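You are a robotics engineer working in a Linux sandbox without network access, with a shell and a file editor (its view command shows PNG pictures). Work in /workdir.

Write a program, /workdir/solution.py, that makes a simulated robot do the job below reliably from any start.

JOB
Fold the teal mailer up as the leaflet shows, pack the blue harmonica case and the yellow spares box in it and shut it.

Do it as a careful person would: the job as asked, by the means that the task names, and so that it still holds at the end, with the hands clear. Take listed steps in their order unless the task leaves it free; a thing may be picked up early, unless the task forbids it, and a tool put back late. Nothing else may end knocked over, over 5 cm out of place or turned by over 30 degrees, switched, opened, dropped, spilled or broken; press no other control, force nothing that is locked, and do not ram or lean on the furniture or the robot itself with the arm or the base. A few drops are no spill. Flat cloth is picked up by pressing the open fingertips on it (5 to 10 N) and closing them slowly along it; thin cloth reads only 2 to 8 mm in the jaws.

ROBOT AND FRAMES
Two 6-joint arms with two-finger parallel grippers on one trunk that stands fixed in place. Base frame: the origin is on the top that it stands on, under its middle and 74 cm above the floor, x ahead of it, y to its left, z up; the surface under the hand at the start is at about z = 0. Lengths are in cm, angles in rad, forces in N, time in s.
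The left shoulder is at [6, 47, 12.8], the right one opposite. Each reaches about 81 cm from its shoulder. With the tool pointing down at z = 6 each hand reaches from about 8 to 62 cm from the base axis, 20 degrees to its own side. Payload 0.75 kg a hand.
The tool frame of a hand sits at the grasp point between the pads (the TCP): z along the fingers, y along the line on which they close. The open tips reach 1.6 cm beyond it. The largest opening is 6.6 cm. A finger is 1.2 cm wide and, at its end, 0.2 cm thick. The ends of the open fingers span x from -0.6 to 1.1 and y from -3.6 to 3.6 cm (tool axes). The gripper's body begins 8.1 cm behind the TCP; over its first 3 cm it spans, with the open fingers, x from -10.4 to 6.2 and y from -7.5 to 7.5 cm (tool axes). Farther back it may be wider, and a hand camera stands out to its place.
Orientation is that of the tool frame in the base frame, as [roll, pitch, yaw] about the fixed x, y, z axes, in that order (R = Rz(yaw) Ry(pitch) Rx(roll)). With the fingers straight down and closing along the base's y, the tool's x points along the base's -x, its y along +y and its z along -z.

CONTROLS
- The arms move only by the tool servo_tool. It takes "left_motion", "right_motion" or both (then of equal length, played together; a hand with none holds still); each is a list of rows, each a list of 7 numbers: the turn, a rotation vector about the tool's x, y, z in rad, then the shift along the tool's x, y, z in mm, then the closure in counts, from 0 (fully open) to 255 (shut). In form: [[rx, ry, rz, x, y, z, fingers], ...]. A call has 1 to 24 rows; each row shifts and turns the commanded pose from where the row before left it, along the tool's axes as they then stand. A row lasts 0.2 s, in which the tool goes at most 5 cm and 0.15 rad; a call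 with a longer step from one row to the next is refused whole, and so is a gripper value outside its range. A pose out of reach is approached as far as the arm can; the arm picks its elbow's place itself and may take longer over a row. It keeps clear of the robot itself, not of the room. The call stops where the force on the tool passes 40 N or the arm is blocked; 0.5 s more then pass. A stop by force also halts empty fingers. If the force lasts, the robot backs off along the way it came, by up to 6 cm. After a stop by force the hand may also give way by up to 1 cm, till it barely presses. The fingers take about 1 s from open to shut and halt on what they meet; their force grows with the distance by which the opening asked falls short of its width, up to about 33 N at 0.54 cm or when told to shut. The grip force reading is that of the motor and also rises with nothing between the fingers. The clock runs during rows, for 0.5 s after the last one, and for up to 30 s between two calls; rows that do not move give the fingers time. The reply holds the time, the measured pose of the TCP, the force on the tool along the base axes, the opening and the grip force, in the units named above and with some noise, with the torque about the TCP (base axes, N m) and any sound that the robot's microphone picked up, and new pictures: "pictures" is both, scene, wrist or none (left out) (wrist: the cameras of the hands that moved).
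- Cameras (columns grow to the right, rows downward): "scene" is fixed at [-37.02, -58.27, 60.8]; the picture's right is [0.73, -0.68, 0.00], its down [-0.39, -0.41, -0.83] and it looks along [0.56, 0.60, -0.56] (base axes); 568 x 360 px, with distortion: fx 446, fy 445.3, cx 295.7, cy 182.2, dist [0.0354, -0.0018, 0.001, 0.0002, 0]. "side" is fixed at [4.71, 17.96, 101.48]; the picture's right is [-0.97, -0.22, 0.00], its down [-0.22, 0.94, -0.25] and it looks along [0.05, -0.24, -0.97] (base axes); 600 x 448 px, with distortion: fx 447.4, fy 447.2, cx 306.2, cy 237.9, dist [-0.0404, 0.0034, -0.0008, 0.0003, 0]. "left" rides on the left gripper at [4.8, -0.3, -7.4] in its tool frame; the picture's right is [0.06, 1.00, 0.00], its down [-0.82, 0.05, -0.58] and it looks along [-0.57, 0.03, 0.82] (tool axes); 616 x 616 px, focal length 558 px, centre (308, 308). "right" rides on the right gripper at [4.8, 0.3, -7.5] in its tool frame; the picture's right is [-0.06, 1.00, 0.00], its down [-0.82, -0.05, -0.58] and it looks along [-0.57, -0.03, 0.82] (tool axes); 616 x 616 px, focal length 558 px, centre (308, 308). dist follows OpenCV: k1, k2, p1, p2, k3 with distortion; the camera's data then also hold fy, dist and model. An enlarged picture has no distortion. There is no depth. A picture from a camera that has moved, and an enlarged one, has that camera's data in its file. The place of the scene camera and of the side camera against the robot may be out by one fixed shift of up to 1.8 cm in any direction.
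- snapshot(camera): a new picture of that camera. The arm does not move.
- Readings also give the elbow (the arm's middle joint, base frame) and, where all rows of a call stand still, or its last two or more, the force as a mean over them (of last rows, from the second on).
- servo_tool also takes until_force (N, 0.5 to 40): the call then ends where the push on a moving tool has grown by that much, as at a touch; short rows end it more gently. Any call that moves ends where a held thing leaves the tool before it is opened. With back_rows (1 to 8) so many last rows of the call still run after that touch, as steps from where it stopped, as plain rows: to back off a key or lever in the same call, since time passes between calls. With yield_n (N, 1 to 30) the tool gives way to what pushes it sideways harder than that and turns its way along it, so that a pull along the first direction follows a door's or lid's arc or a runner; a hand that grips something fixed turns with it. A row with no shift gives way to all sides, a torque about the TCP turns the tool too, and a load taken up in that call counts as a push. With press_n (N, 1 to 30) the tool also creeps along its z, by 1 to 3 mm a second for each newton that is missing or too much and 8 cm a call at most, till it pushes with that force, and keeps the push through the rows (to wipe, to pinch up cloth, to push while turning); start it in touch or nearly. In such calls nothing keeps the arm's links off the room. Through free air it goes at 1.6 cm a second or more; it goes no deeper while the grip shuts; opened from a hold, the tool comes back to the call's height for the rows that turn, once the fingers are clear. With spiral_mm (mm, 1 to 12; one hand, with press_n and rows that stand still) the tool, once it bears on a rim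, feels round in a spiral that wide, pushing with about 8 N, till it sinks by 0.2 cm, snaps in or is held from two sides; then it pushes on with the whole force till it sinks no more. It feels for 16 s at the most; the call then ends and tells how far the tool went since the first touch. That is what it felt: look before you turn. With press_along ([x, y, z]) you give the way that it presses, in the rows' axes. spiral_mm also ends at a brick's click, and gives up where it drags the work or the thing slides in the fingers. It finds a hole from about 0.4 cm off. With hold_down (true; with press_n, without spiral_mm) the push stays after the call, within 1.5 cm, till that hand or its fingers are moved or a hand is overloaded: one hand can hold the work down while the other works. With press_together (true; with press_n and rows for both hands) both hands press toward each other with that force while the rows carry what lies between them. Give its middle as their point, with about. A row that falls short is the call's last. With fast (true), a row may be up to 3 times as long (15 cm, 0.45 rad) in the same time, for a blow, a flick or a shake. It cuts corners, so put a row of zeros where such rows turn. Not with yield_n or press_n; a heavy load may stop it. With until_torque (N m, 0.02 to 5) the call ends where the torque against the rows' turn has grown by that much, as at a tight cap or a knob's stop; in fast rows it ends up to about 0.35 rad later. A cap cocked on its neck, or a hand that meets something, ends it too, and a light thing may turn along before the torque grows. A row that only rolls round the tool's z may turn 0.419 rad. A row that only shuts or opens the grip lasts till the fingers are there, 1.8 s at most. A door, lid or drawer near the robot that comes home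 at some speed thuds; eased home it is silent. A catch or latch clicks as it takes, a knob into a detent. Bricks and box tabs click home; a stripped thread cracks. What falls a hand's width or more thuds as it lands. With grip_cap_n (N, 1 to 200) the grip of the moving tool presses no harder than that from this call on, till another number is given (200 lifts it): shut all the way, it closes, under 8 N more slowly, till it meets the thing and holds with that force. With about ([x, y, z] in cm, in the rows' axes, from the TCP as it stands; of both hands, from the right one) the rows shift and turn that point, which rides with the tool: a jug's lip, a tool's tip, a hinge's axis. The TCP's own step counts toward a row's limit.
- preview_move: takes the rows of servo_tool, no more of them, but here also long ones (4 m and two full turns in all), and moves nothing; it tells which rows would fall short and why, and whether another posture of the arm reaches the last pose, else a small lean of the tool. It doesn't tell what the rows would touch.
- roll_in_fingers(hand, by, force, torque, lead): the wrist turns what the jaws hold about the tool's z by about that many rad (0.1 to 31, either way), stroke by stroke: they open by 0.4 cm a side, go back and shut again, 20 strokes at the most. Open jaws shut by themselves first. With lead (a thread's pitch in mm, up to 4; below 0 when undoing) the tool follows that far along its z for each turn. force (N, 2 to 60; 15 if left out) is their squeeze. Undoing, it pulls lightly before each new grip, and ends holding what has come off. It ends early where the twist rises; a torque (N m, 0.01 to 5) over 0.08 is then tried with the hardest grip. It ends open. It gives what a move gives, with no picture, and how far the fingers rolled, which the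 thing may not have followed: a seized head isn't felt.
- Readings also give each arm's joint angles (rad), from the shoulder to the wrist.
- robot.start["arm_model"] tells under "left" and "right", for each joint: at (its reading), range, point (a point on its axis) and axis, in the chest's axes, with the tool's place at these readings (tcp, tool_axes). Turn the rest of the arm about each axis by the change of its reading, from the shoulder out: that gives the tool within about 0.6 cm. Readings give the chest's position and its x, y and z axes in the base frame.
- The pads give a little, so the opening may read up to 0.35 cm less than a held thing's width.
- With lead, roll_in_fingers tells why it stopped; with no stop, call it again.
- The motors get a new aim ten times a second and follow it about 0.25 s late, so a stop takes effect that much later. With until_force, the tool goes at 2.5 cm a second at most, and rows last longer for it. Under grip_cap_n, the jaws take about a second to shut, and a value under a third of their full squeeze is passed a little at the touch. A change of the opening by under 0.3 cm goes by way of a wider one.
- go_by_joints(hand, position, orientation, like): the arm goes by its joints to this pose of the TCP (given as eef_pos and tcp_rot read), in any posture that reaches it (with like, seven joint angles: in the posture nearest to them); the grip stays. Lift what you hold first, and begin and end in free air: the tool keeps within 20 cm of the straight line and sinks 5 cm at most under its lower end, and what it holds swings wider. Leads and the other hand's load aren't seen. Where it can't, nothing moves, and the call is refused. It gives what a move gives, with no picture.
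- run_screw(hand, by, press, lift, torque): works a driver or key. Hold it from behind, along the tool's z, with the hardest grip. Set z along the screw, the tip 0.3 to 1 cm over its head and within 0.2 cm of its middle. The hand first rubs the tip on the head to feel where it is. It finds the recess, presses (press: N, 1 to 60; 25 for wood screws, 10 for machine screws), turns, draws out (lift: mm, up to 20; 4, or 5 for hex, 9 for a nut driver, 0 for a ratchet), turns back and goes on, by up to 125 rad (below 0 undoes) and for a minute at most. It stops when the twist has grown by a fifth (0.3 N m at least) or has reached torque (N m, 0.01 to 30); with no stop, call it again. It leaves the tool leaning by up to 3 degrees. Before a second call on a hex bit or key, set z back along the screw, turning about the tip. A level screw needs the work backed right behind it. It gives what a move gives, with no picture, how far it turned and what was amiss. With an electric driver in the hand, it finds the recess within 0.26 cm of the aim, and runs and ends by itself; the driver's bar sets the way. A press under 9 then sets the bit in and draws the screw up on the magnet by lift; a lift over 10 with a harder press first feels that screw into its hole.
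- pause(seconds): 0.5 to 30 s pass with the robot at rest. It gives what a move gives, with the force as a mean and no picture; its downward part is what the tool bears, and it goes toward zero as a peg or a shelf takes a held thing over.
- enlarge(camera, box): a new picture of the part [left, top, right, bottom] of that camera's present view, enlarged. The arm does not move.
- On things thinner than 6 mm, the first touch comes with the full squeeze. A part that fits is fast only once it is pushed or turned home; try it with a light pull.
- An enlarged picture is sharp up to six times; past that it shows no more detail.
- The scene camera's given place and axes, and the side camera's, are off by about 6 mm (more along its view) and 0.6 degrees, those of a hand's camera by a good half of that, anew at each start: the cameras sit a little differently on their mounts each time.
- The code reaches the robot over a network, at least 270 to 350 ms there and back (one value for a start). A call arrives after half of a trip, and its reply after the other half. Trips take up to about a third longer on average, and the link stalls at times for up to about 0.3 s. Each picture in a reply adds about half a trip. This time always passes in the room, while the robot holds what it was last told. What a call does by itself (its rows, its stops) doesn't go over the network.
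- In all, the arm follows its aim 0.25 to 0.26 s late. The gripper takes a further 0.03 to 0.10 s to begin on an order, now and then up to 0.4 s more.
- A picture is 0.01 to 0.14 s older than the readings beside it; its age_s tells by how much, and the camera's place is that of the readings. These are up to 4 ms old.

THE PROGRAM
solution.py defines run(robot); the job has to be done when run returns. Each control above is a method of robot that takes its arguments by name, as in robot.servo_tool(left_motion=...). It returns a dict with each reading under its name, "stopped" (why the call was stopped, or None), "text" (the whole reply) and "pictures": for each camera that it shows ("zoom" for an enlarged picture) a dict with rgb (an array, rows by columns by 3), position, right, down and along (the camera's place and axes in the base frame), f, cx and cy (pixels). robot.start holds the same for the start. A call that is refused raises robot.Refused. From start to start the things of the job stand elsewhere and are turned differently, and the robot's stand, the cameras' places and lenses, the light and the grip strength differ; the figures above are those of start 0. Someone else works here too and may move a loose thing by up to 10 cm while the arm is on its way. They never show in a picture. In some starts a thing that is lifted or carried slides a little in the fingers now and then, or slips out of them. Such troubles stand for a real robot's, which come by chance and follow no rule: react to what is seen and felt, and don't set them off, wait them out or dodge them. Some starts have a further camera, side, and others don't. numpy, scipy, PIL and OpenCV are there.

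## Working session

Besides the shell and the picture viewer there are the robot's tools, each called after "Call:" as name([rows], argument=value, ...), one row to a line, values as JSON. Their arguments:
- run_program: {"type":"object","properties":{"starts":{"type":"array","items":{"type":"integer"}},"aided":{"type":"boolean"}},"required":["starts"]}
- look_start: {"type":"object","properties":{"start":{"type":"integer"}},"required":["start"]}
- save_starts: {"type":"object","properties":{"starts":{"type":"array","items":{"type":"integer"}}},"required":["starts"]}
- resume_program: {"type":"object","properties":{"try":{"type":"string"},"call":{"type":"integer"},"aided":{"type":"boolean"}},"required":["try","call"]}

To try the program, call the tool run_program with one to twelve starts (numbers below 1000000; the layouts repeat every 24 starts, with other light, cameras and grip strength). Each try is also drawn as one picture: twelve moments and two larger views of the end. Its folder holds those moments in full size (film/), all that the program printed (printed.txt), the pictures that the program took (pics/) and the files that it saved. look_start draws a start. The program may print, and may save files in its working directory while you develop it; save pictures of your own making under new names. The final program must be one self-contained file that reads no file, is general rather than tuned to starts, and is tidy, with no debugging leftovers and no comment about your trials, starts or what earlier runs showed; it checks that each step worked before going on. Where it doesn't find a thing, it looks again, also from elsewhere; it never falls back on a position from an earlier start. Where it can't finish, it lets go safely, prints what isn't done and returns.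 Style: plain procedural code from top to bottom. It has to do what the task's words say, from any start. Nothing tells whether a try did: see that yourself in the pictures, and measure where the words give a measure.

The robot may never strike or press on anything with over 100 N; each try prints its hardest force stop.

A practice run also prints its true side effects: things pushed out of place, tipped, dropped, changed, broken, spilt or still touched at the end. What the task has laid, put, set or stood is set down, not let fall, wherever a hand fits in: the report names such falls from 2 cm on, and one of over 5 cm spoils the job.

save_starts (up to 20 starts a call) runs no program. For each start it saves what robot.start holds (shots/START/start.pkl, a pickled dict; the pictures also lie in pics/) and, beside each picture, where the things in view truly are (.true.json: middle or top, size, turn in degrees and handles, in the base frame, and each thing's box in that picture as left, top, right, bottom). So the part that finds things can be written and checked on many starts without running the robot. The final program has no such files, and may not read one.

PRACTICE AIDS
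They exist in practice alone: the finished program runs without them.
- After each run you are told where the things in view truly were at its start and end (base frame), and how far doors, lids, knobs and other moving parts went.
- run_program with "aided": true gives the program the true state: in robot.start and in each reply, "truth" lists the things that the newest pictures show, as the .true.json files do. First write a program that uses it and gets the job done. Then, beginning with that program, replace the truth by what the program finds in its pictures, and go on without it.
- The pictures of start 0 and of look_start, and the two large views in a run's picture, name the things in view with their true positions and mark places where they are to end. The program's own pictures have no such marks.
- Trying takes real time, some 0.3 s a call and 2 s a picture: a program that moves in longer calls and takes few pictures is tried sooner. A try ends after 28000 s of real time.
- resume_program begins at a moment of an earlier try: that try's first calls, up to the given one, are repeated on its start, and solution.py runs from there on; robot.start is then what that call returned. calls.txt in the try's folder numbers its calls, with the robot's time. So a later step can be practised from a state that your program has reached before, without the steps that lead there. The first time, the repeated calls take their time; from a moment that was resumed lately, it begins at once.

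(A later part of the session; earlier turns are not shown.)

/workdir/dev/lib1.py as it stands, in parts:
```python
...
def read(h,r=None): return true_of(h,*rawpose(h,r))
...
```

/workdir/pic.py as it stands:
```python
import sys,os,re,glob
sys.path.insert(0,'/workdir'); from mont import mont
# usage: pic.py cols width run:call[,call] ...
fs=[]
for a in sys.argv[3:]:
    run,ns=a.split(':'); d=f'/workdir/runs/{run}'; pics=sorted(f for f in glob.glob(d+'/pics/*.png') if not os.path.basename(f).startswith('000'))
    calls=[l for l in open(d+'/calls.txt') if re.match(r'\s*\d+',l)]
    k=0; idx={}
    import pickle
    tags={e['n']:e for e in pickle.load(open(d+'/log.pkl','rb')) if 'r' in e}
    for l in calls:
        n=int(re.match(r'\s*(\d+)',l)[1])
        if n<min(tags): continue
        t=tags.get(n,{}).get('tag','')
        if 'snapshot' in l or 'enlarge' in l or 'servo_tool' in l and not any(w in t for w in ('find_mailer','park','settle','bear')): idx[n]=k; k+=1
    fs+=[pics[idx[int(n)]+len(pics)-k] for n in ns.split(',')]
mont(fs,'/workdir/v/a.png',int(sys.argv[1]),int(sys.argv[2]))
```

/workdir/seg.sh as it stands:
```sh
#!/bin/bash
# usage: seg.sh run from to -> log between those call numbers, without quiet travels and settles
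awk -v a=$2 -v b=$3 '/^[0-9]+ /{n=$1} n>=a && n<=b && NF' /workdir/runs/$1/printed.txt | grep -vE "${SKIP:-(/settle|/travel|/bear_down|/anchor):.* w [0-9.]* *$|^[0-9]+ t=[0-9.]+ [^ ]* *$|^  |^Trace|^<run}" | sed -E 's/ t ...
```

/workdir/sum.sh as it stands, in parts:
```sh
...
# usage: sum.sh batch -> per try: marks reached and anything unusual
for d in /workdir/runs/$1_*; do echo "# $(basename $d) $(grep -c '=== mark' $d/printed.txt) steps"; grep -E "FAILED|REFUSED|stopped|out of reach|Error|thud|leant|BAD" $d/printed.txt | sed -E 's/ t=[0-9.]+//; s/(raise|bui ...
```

```bash
cd /workdir && python3 pic.py 3 560 060_start110:207,212,213,214,243,254; ./seg.sh 060_start110 215 290 | cut -c1-170; grep -h "roll_over/travel" runs/06*/printed.txt runs/059*/printed.txt | sed -E 's/^.*\| //' | sort | cut -c1-90
```

```text
216 roll_side:1117 | l -1.0 8.9 14.3 e 0 -0 -10 F -7 25 -10 w 4.97 >> LBE:88 LO:83 LI:1 
217 travel:478 | l -2.0 9.8 8.9 e -0 -0 -1 F 1 -2 4 w 0.00 >> LBE:80 LFE:86 LO:47 
SEE162 roll_side:1120 [23.1 -17.3 -0.1] d 0.1 -0.3 -0.4 err -0.4 -0.1 0.9 fit 183 218 B=83/83 LBE=90/80 LO=97/47
222 roll_side:1126 | l -2.1 9.9 8.5 e -1 1 -0 F -7 24 -4 w 0.00 
223 roll_side:1128 | l -2.0 9.9 6.4 e 0 1 -12 F 2 -7 13 w 0.00 >> LO:38 
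224 roll_side:1129 | l -1.9 9.8 8.7 e 1 -0 -8 F -2 10 -7 w 0.00 
226 pinch_wall_foot:1087 | l -1.1 9.9 1.5 e 2 -2 0 F 0 -6 6 w 5.00 >> LO:29 
229 pinch_wall_foot:1089 | l -1.3 9.8 1.5 e -0 -2 1 F 5 -15 2 w 0.20 >> LFE:92 
230 roll_side:1115 | l -1.2 9.8 1.3 e 1 -2 2 F 7 -23 11 w 0.18 >> F:92 
231 roll_side:1117 | l -1.3 10.1 9.1 e -0 0 -5 F -8 30 -7 w 4.97 >> LFE:82 LI:-2 
SEE174 roll_side:1120 [23.0 -17.3 0.1] d -0.1 0.0 0.2 err -0.4 -0.1 0.1 fit 194 234 B=83/82 LBE=90/80 LFE=90/82 LO=29/26
SEE175 roll_side:1123 [23.0 -17.3 0.1] d -0.0 -0.0 0.0 err -0.4 -0.1 0.1 fit 195 244 LBE=90/80 LFE=90/82 LO=26/26 LI=-34/-2
241 travel:478 | l -1.3 24.8 3.6 e 0 -2 3 F 2 -2 6 w 6.61 >> LO:24 
242 roll_over:1102 | l -1.3 9.7 4.8 e 0 2 -1 F -6 19 3 w 6.61 >> LBE:90 LFE:90 LO:90 LT:-14 LI:-54 
243 roll_over:1103 | l -0.8 8.0 6.6 e 5 -6 39 F 6 -23 9 w 4.28 >> LT:7 LI:-20 stopped in row 12 (left hand): force 40 N
245 roll_side:1117 | l -1.0 8.8 14.5 e -1 2 -6 F -5 20 -5 w 4.99 >> LI:-12 
246 travel:478 | l -2.0 9.7 13.4 e -0 -1 44 F 7 -12 35 w 1.21 >> LBE:94 LFE:109 LT:42 LI:-45 place:23.3 -17.2 3.0 
248 travel:478 | l -2.0 9.7 13.2 e -0 -0 42 F -4 19 28 w 1.19 >> LFE:94 LT:59 LI:-62 
SEE184 roll_side:1120 [22.9 -17.3 3.6] d -0.1 0.0 3.5 err -0.4 -0.1 0.6 fit 184 233 B=82/81 LFE=90/99 LO=92/91
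254 roll_side:1126 | l -1.3 9.6 13.2 e 7 -2 47 F 6 -19 13 w 1.28 stopped in row 2 (left hand): force 40 N
256 roll_side:1128 | l -1.3 9.5 13.2 e 6 -2 56 F 5 -15 12 w 1.24 >> LT:64 LI:-66 stopped in row 10 (left hand): force 40 N
258 roll_side:1129 | l -1.4 9.6 13.2 e 6 -2 37 F 6 -20 14 w 1.24 >> LFE:98 stopped in row 9 (left hand): the arm was blocked; the commanded pose is now the measured one
260 travel:478 | l -1.4 10.1 9.1 e -1 0 -4 F -10 32 -8 w 4.99 >> F:88 LBE:85 LFE:87 LO:70 LT:48 LI:-31 place:23.7 -17.4 3.0 
261 pinch_wall_foot:1087 | l -1.4 9.8 6.8 e -1 -2 53 F -5 21 -6 w 5.45 >> LI:-39 stopped in row 5 (left hand): force 49 N
263 pinch_wall_foot:1089 | l -1.2 9.4 6.1 e 1 -6 47 F -2 10 1 w 1.51 >> LBE:90 LO:90 LT:60 LI:-74 stopped in row 4 (left hand): force 52 N
265 roll_side:1115 | l -1.0 9.7 6.2 e 3 -4 51 F 4 -18 8 w 0.56 >> LT:53 LI:-64 stopped in row 8 (left hand): force 40 N
267 roll_side:1117 | l -1.1 10.2 14.2 e -0 5 -5 F -6 24 -7 w 5.06 >> LBE:85 LO:70 LT:47 LI:-30 
268 travel:478 | l -2.2 9.6 12.6 e -2 -2 36 F -4 29 16 w 1.15 >> LBE:110 LFE:118 LO:90 LT:104 LI:-108 place:23.9 -17.3 7.0 
270 travel:478 | l -2.2 9.4 12.9 e -2 -3 39 F -3 8 27 w 1.13 >> LBE:106 LFE:110 LT:80 LI:-86 
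SEE203 roll_side:1120 [23.4 -17.4 7.9] d 0.5 -0.1 4.3 err -0.4 -0.1 0.9 fit 158 199 B=80/80 LBE=90/107 LFE=90/112 LO=94/92
276 roll_side:1126 | l -2.0 9.5 12.9 e -1 -2 44 F 5 -16 9 w 1.22 >> LFE:117 stopped in row 2 (left hand): force 40 N
278 roll_side:1128 | l -2.0 9.5 12.9 e -1 -3 53 F 5 -15 10 w 1.15 >> LBE:100 LFE:111 LT:75 LI:-80 stopped in row 7 (left hand): force 40 N
280 roll_side:1129 | l -2.0 9.5 12.9 e -1 -3 34 F 7 -23 14 w 1.12 >> place:24.0 -17.4 9.0 stopped in row 7 (left hand): force 40 N
282 travel:478 | l -1.2 10.1 9.3 e 1 1 -2 F -8 33 -8 w 5.04 >> LBE:84 LFE:86 LO:66 LT:61 LI:-39 place:24.2 -17.6 7.0 
283 pinch_wall_foot:1087 | l -1.1 9.2 5.4 e 2 -8 39 F 4 -15 9 w 5.47 >> LO:73 LT:125 LI:-116 stopped in row 5 (left hand): force 40 N
285 pinch_wall_foot:1089 | l -1.1 9.7 5.5 e 2 -3 41 F 2 -3 7 w 0.90 >> LBE:94 LFE:90 LO:86 LT:112 LI:-122 stopped in row 4 (left hand): force 49 N
287 build_left_wall:1152 | l -1.0 9.8 5.5 e 3 -3 42 F 6 -24 8 w 0.85 stopped in row 3 (left hand): force 45 N
289 build_left_wall:1153 | r -5.9 -8.0 11.5 e -0 -0 -1 F 0 4 -8 w 3.47 
=== mark build_left_wall at call 289
SEE220 build_right_wall:1158 [23.9 -18.0 6.8] d 0.5 -0.6 -1.1 err -0.4 -0.2 0.8 fit 176 216 F=86/86 B=81/81
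l -0.7 24.4 4.7 e 6 -2 3 F -2 10 5 w 6.59 >> LO:16 LT:12 LI:32 tilt:0.0 0.2 
l -0.7 24.7 4.1 e 6 -1 3 F -4 15 5 w 6.50 >> LO:11 LT:22 LI:24 
l -0.7 24.7 4.6 e 6 0 4 F -4 16 4 w 6.57 >> LO:18 LT:20 LI:20 
l -0.9 24.8 4.5 e 4 2 3 F -3 14 3 w 6.58 >> LO:16 LT:14 LI:27 
l -1.1 24.3 4.6 e 2 -3 2 F -4 9 1 w 6.60 >> LFE:84 LI:10 
l -1.1 24.4 4.7 e 2 -1 2 F -5 12 2 w 6.55 >> tilt:1.0 0.3 
l -1.2 24.4 5.0 e 1 1 2 F -4 10 0 w 6.57 >> LO:31 LI:12 
l -1.2 24.5 5.3 e 1 2 5 F -4 12 2 w 6.55 >> LO:12 LT:20 LI:31 place:23.4 -16.6 0.0 
l -1.2 24.6 4.6 e 1 -1 4 F -5 13 1 w 6.55 
l -1.2 24.7 4.2 e 1 -0 1 F -6 10 2 w 6.59 
l -1.3 24.0 5.5 e -0 1 1 F -5 12 1 w 6.61 >> LO:33 LI:15 tilt:1.0 0.2 
l -1.3 24.4 4.5 e -0 -2 2 F -5 12 2 w 6.61 >> LO:20 
l -1.3 24.5 4.4 e 0 -1 0 F -5 10 2 w 6.59 
l -1.3 24.5 4.4 e 0 -1 2 F -4 10 2 w 6.58 
l -1.3 24.5 4.7 e -0 2 -1 F -5 11 1 w 6.59 >> LO:31 
l -1.3 24.5 4.9 e -0 0 3 F -4 10 2 w 6.60 
l -1.3 24.6 4.5 e -0 0 1 F -4 10 2 w 6.60 
l -1.3 24.8 3.6 e 0 -2 3 F 2 -2 6 w 6.61 >> LO:24 
l -1.3 24.8 4.0 e -0 0 1 F -6 12 1 w 6.61 
l -1.3 24.8 4.3 e 0 1 2 F -5 11 2 w 6.60 
l -1.4 24.3 4.4 e -1 -2 -1 F -4 11 2 w 6.60 
l -1.4 24.6 4.6 e -1 -0 4 F -5 11 2 w 6.60 
l -1.4 25.0 4.5 e -1 4 2 F -4 12 4 w 6.54 >> LO:14 LT:12 LI:32 
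l -1.6 24.9 4.3 e -3 3 -0 F -5 11 2 w 6.60 
r -0.0 -26.8 7.2 e 13 -20 30 F 1 -1 8 w 6.54 
r -0.1 -26.8 7.0 e 12 -20 29 F 2 -1 8 w 6.61 
r -0.1 -27.0 6.8 e 12 -21 29 F 1 -2 6 w 6.59 
r -0.5 -26.1 6.2 e 8 -14 19 F 1 -2 7 w 6.61 
r -0.5 -28.8 8.2 e 8 -41 39 F 11 5 2 w 6.55 
r -0.6 -25.9 6.4 e 7 -13 20 F 3 -2 6 w 6.59 
r -0.6 -25.9 6.5 e 7 -14 20 F 1 -2 8 w 6.60 
r -0.6 -26.2 5.9 e 7 -15 19 F 0 -2 7 w 6.60 >> RO:31 
r -0.6 -28.8 8.3 e 7 -42 38 F 11 4 2 w 6.60 
r -0.6 -28.8 8.3 e 7 -43 38 F 8 5 2 w 6.57 
r -0.6 -28.9 8.1 e 7 -42 38 F 9 4 2 w 6.60 
r -0.7 -28.7 8.2 e 7 -41 38 F 11 6 1 w 6.61 
r -0.9 -24.5 13.9 e 4 4 103 F 10 5 4 w 6.60 
r -0.9 -26.7 12.0 e 4 -26 67 F 8 8 2 w 6.61 
r -1.0 -24.0 14.9 e 3 4 102 F 6 3 2 w 6.60 
r -1.0 -24.4 14.4 e 4 4 105 F 9 8 5 w 6.60 
r -1.0 -24.6 13.7 e 3 5 106 F 8 9 4 w 6.59 
r -1.0 -24.6 4.7 e 3 -1 1 F -7 -7 0 w 6.57 >> RFE:83 
r -1.1 -24.0 5.3 e 2 0 0 F -6 -8 0 w 6.60 >> RFE:83 
r -1.1 -24.5 4.2 e 2 1 1 F 3 -0 10 w 6.61 >> RFE:83 
r -1.1 -24.6 4.4 e 2 -0 0 F 3 -5 9 w 6.58 >> RFE:83 RO:22 RT:17 RI:16 
r -1.1 -24.9 4.3 e 2 -2 3 F 2 -0 6 w 6.55 
r -1.2 -24.7 4.3 e 1 -0 2 F 3 -1 9 w 6.54 >> RFE:83 
r -1.2 -24.9 3.5 e 1 1 3 F 2 0 7 w 6.59 >> RFE:83 
r -1.2 -27.3 11.5 e 1 -27 72 F 10 6 5 w 6.59 
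r -1.2 -27.4 11.3 e 1 -28 70 F 9 6 3 w 6.60 
r -1.2 -27.5 11.2 e 1 -27 72 F 7 5 4 w 6.55 
r -1.2 -28.8 8.1 e 1 -42 37 F 8 4 3 w 6.55 
r -1.3 -24.5 4.5 e 0 1 1 F 2 -0 8 w 6.59 >> RFE:84 
r -1.3 -24.5 4.6 e -0 -0 1 F 1 -4 8 w 6.60 >> RFE:84 
r -1.3 -24.6 4.1 e -0 2 1 F 2 0 7 w 6.60 >> RFE:82 
r -1.3 -24.6 4.5 e -0 -0 1 F -6 -7 -1 w 6.55 >> RFE:83 
r -1.3 -24.7 4.0 e 0 -0 -1 F 1 -1 6 w 6.60 >> RFE:82 
r -1.3 -24.7 4.4 e 0 -1 1 F -7 -7 -1 w 6.60 >> RFE:83 
r -1.3 -24.8 4.1 e 0 0 4 F -0 -2 7 w 6.60 >> RFE:82 
r -1.3 -24.8 4.6 e 0 -2 3 F 1 -2 7 w 6.60 >> RFE:83 
r -1.3 -24.9 4.2 e -0 -1 3 F 1 -1 7 w 6.59 >> RFE:82 
r -1.3 -27.6 11.1 e 0 -28 71 F 9 6 4 w 6.59 
r -1.4 -24.1 15.5 e -1 0 103 F 9 6 5 w 6.60 
r -1.4 -24.1 5.6 e -1 -1 2 F 0 -2 6 w 6.61 
r -1.4 -24.2 4.8 e -1 3 4 F 1 -1 6 w 6.59 
r -1.4 -24.4 4.7 e -1 -0 -0 F -7 -8 2 w 6.60 
r -1.4 -24.6 4.4 e -1 -1 1 F -9 -8 -1 w 6.55 
r -1.4 -24.6 4.5 e -1 -1 -0 F -8 -9 0 w 6.60 >> RFE:82 
r -1.4 -24.7 4.3 e -1 1 3 F 1 0 6 w 6.59 
r -1.4 -24.7 4.5 e -1 -2 1 F -8 -7 0 w 6.61 >> RFE:83 
```

View /workdir/v/a.png

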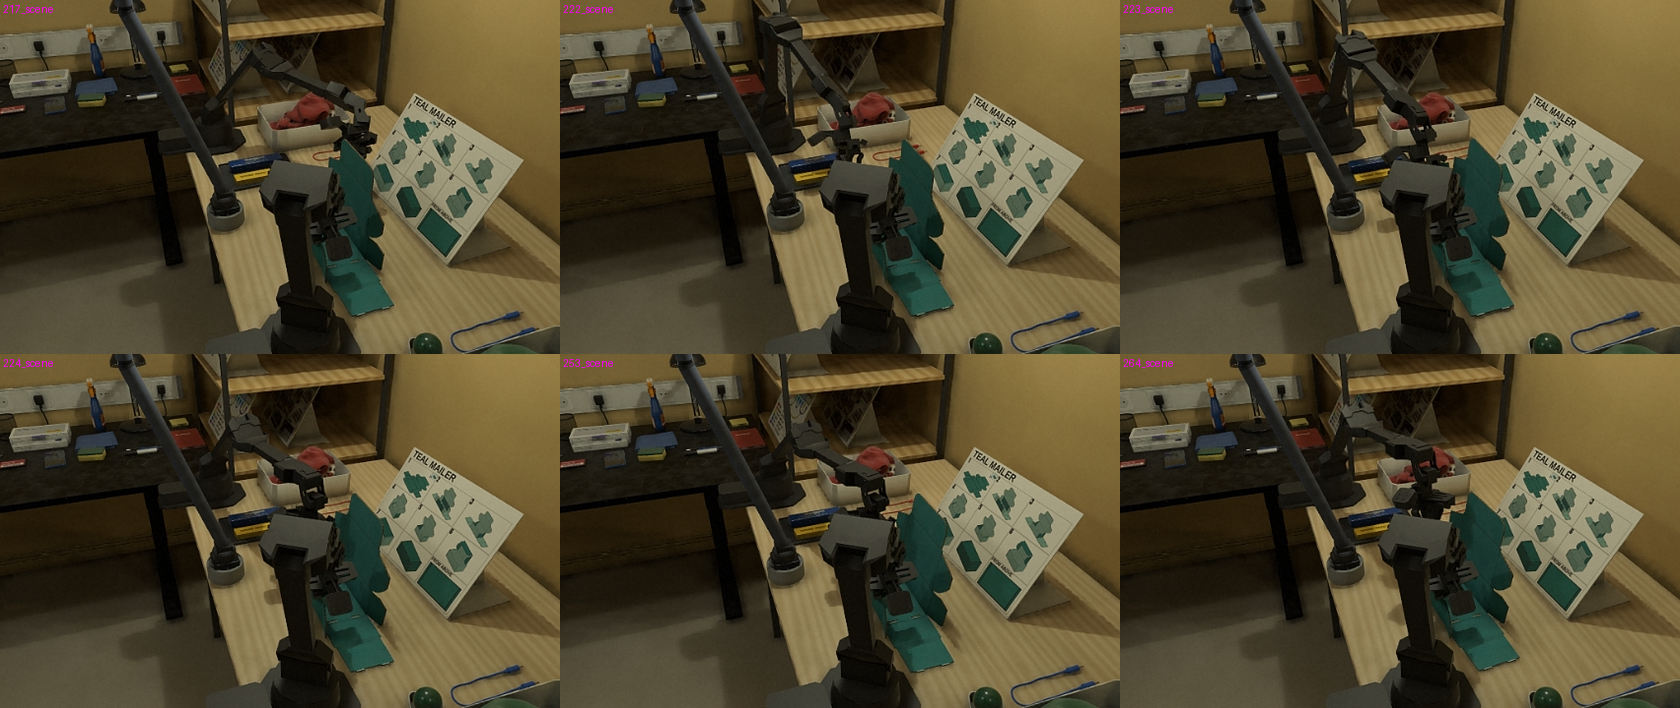

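```bash
cd /workdir && grep -nE "mark (build_right|pack)" runs/060_start81/printed.txt; grep -E "yello" runs/060_start81/printed.txt | sed -E 's/ t=[0-9.]+//; s/ [a-z_]+\/([a-z_]+:)/ \1/' | cut -c1-200; grep -h "inbox" runs/060_*/printed.txt | grep stow | sed -E 's/.*(yellow|blue).*inbox/\1/' | sort | tr '\n' ';'; grep -c click runs/060_*/printed.txt | tr '\n' ' '; grep -ho "heard.*" runs/060_*/printed.txt runs/059_*/printed.txt | sort | uniq -c
```

```text
220:=== mark build_right_wall at call 294
280:=== mark pack_goods at call 375
SEE219 search_goods:1214 yellow [5.5 28.5 71.8] area 107 err -0.5 -0.2 1 z 1.3 tilt 0.0 inbox -18.6 30.4 1.3
SEE221 pick_goods:1250 yellow [5.6 28.3 71.0] area 85 err -0.4 -0.4 0 z 1.3 tilt 0.0 inbox -18.6 30.4 1.3
309 pick_goods:1261 | l -10.3 18.9 12.8 e 0 1 -2 F -4 12 -6 w 3.73 >> yello:14.5 17.7 13.0 -110.0 19.0 
310 stow_goods:1281 | l -5.1 8.0 12.5 e -1 0 -5 F -6 15 -7 w 3.73 >> yello:19.6 6.9 12.6 -91.0 19.0 
315 stow_goods:1284 | l -2.9 0.2 10.6 e -1 2 -4 F -8 20 -4 w 3.73 >> place:25.0 -2.9 0.0 yello:21.8 -0.9 10.7 -90.0 15.0 
319 stow_goods:1287 | l 2.3 -0.6 4.0 e -4 -6 10 F -1 -8 17 w 3.73 >> yello:26.8 -1.5 4.5 -81.0 30.0 
320 stow_goods:1291 | l 2.9 0.1 2.8 e 1 1 -2 F -5 21 2 w 3.73 >> yello:27.4 -2.8 3.3 -85.0 24.0 
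324 stow_goods:1291 | l 2.6 -0.2 2.8 e -1 -2 -3 F 5 -24 -1 w 3.73 >> yello:27.2 -2.1 3.2 -86.0 23.0 
327 stow_goods:1293 | l 3.3 0.1 1.4 e 2 1 -1 F -1 -4 11 w 3.73 >> yello:27.9 -1.8 1.8 -90.0 21.0 
328 stow_goods:1295 | l 3.1 0.0 1.3 e 1 0 -3 F 6 -17 5 w 4.42 >> yello:28.1 -1.8 1.2 -90.0 0.0 
SEE244 stow_goods:1299 yellow [27.8 -1.7 87.8] area 40 err -0.3 0.1 -2 z 1.2 tilt 0.0 inbox 3.1 1.0 1.2
359 stow_goods:1291 | l -1.7 0.3 2.2 e -2 3 -8 F -8 25 -4 w 3.96 >> place:24.8 -3.4 0.0 yello:27.9 -2.4 1.2 -90.0 0.0 blue :23.5 -4.3 2.4 -91.0 1.0 
363 stow_goods:1291 | l -1.5 0.3 2.4 e 0 3 -6 F 6 -19 -4 w 3.96 >> place:24.8 -3.8 1.0 yello:27.9 -2.8 1.2 -89.0 0.0 blue :23.7 -3.4 2.6 -91.0 1.0 
370 stow_goods:1295 | l -1.3 -0.2 1.5 e -2 -2 0 F -2 5 -0 w 4.65 >> yello:28.5 -2.9 1.2 -89.0 0.0 blue :23.8 -3.9 1.7 -91.0 0.0 
386 slide:834 | r -2.8 -9.5 4.0 e 1 -2 0 F -1 -16 6 w 0.85 >> place:24.8 -3.3 0.0 yello:28.5 -2.3 1.2 -90.0 0.0 blue :23.7 -3.2 1.7 -92.0 0.0 
427 crease:1362 | r 2.2 -7.8 13.2 e -5 1 -6 F -3 -14 -5 w 0.18 >> L:4 RW:106 yello:28.7 -1.9 1.2 -90.0 0.0 
448 lead_wings_in:1408 | l -2.7 7.8 11.3 e -0 -0 1 F 2 -1 6 w 4.37 | r -2.5 -7.8 11.3 e 1 0 1 F 1 -1 5 w 4.35 >> L:53 T:86 place:25.5 -3.0 0.0 yello:29.1 -2.0 1.2 -90.0 0.0 
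blue -1.0 0.0 1.7;blue -1.1 0.0 1.7;blue -1.2 -0.1 1.7;blue -1.2 -0.1 1.7;blue -1.2 0.0 1.7;blue -1.2 0.0 1.7;blue -1.2 0.1 1.7;blue -1.2 0.2 1.7;blue -1.3 -0.2 1.7;blue -1.4 -0.0 1.7;blue -1.5 -0.1 1.7;blue -1.5 -0.1 1.7;yellow 2.8 -0.2 1.2;yellow 2.9 -0.2 1.2;yellow 2.9 -0.2 1.2;yellow 2.9 0.1 1.2;yellow 2.9 0.2 1.2;yellow 3.0 0.0 1.2;yellow 3.0 0.2 1.2;yellow 3.1 0.1 1.2;yellow 3.1 0.1 1.2;yellow 3.1 0.2 1.2;yellow 3.1 1.0 1.2;yellow 3.2 0.1 1.2;runs/060_start103/printed.txt:2 runs/060_start104/printed.txt:2 runs/060_start106/printed.txt:2 runs/060_start107/printed.txt:2 runs/060_start110/printed.txt:1 runs/060_start112/printed.txt:2 runs/060_start113/printed.txt:2 runs/060_start119/printed.txt:2 runs/060_start78/printed.txt:2 runs/060_start81/printed.txt:2 runs/060_start97/printed.txt:2 runs/060_start98/printed.txt:2      45 heard: click, click
```

```bash
cd /workdir && ./seg.sh 060_start81 300 332 | cut -c1-190; grep -hE "pick_goods.*>> (yello|blue)" runs/06*/printed.txt runs/059*/printed.txt | sed -E 's/.*>> //' | awk '{print $1,$2,$3,$NF}' | tr '\n' ';'; ls runs/060_start81/pics | grep left | grep png | tr '\n' ' ' | cut -c1-900
```

```text
300 preview every row is in reac
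SEE221 pick_goods:1250 yellow [5.6 28.3 71.0] area 85 err -0.4 -0.4 0 z 1.3 tilt 0.0 inbox -18.6 30.4 1.3
306 pick_goods:1256 | l -18.6 29.6 1.4 e 2 -1 4 F -1 -13 -1 w 6.00 
308 pick_goods:1258 | l -18.7 29.7 1.0 e 1 -0 -0 F 1 -0 6 w 3.73 
309 pick_goods:1261 | l -10.3 18.9 12.8 e 0 1 -2 F -4 12 -6 w 3.73 >> yello:14.5 17.7 13.0 -110.0 19.0 
310 stow_goods:1281 | l -5.1 8.0 12.5 e -1 0 -5 F -6 15 -7 w 3.73 >> yello:19.6 6.9 12.6 -91.0 19.0 
SEE227 stow_goods:1283 [24.4 -1.5 -0.0] d -0.0 -0.0 0.0 err -0.2 0.2 -0.0 fit 248 338
315 stow_goods:1284 | l -2.9 0.2 10.6 e -1 2 -4 F -8 20 -4 w 3.73 >> place:25.0 -2.9 0.0 yello:21.8 -0.9 10.7 -90.0 15.0 
319 stow_goods:1287 | l 2.3 -0.6 4.0 e -4 -6 10 F -1 -8 17 w 3.73 >> yello:26.8 -1.5 4.5 -81.0 30.0 
320 stow_goods:1291 | l 2.9 0.1 2.8 e 1 1 -2 F -5 21 2 w 3.73 >> yello:27.4 -2.8 3.3 -85.0 24.0 
324 stow_goods:1291 | l 2.6 -0.2 2.8 e -1 -2 -3 F 5 -24 -1 w 3.73 >> yello:27.2 -2.1 3.2 -86.0 23.0 
327 stow_goods:1293 | l 3.3 0.1 1.4 e 2 1 -1 F -1 -4 11 w 3.73 >> yello:27.9 -1.8 1.8 -90.0 21.0 
328 stow_goods:1295 | l 3.1 0.0 1.3 e 1 0 -3 F 6 -17 5 w 4.42 >> yello:28.1 -1.8 1.2 -90.0 0.0 
329 stow_goods:1296 | l -2.7 -0.1 12.7 e 1 -1 -3 F -4 12 -7 w 6.60 
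SEE243 stow_goods:1297 [24.7 -2.7 -0.2] d 0.4 -0.2 -0.2 err -0.3 0.1 -0.2 fit 266 353
SEE244 stow_goods:1299 yellow [27.8 -1.7 87.8] area 40 err -0.3 0.1 -2 z 1.2 tilt 0.0 inbox 3.1 1.0 1.2
yello:13.3 16.8 13.3 0.0;blue :12.9 17.0 1.0;yello:13.7 17.7 13.1 1.0;blue :13.9 17.6 1.0;yello:14.3 18.0 13.3 0.0;blue :14.1 17.4 1.0;yello:14.1 17.5 13.3 0.0;blue :14.1 17.4 0.0;yello:14.8 17.3 13.4 0.0;blue :15.6 17.3 1.0;yello:14.1 17.4 13.5 0.0;blue :13.8 17.5 0.0;yello:13.6 16.9 13.4 0.0;blue :13.6 17.2 1.0;yello:14.3 17.3 13.2 0.0;blue :14.4 17.2 0.0;yello:7.9 19.4 1.3 0.0;yello:13.3 17.1 12.8 0.0;blue :13.2 17.4 1.0;yello:14.5 17.7 13.0 19.0;blue :14.2 17.2 1.0;yello:7.9 17.5 1.3 0.0;yello:14.1 17.3 13.5 0.0;blue :15.0 17.6 0.0;yello:14.1 17.1 13.4 0.0;blue :14.5 17.2 1.0;yello:14.1 17.2 13.3 0.0;blue :14.1 17.3 0.0;yello:13.6 17.0 13.4 0.0;blue :13.8 17.3 0.0;yello:13.6 17.5 13.1 0.0;blue :13.7 17.1 1.0;yello:14.3 17.0 13.2 0.0;blue :14.1 17.0 0.0;yello:13.4 17.0 12.9 1.0;blue :13.2 17.2 1.0;yello:13.9 16.9 13.3 0.0;blue :13.9 17.1 0.0;yello:13.0 17.8 13.3 0.0;blue :13.0 17.6 0.0;yello:14.2 17.2 12.9 1.0;blue :14.4 17.2 1.0;yello:14.3 17.5 13.0 0.0;blue :14.7 17.0 0.0;yello:13.3 17.4 13.2 1.0;blue :13.1 17.3 0.0;yello:13.9 18.1 13.5 1.0;blue :14.1 17.7 0.0;000_left.png 031_left.png 034_left.png 036_left.png 039_left.png 041_left.png 046_left.png 051_left.png 065_left.png 075_left.png 093_left.png 109_left.png 121_left.png 136_left.png 151_left.png 162_left.png 167_left.png 181_left.png 197_left.png 205_left.png 216_left.png 231_left.png 236_left.png 242_left.png 257_left.png 274_left.png 279_left.png 291_left.png 303_left.png 309_left.png 315_left.png 324_left.png 343_left.png 348_left.png 354_left.png 363_left.png 385_left.png 392_left.png 400_left.png 412_left.png 423_left.png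 428_left.png 444_left.png 452_left.png 465_left.png 472_left.png 486_left.png 
```

```bash
cd /workdir && python3 - <<'E'
import cv2,numpy as np,glob,re
def f(run,k):
    s=open(f'runs/{run}/printed.txt').read()
    n=int(re.findall(r'^(\d+) t=\S+ \S*stow_goods:1281',s,re.M)[k])+10
    return sorted(p for p in glob.glob(f'runs/{run}/pics/*_left.png') if int(p.split('/')[-1][:3])>=n-8)[0]
P=['runs/060_start81/pics/315_left.png',f('060_start98',0),'runs/060_start81/pics/354_left.png','runs/060_start81/pics/324_left.png']
print(P)
cv2.imwrite('v/a.png',np.hstack([cv2.resize(cv2.imread(p),(420,420)) for p in P]))
E
ls runs/060_start81/pics | sed -n '/^30[0-9]/,/^33[0-9]/p' | grep png | tr '\n' ' '
```

```text
['runs/060_start81/pics/315_left.png', 'runs/060_start98/pics/317_left.png', 'runs/060_start81/pics/354_left.png', 'runs/060_start81/pics/324_left.png']
300_scene.png 301_zoom.png 302_right.png 303_left.png 304_zoom.png 305_scene.png 306_scene.png 307_zoom.png 308_right.png 309_left.png 310_zoom.png 312_scene.png 313_zoom.png 314_right.png 315_left.png 316_zoom.png 317_scene.png 319_scene.png 320_scene.png 321_scene.png 322_zoom.png 323_right.png 324_left.png 325_zoom.png 326_scene.png 
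```

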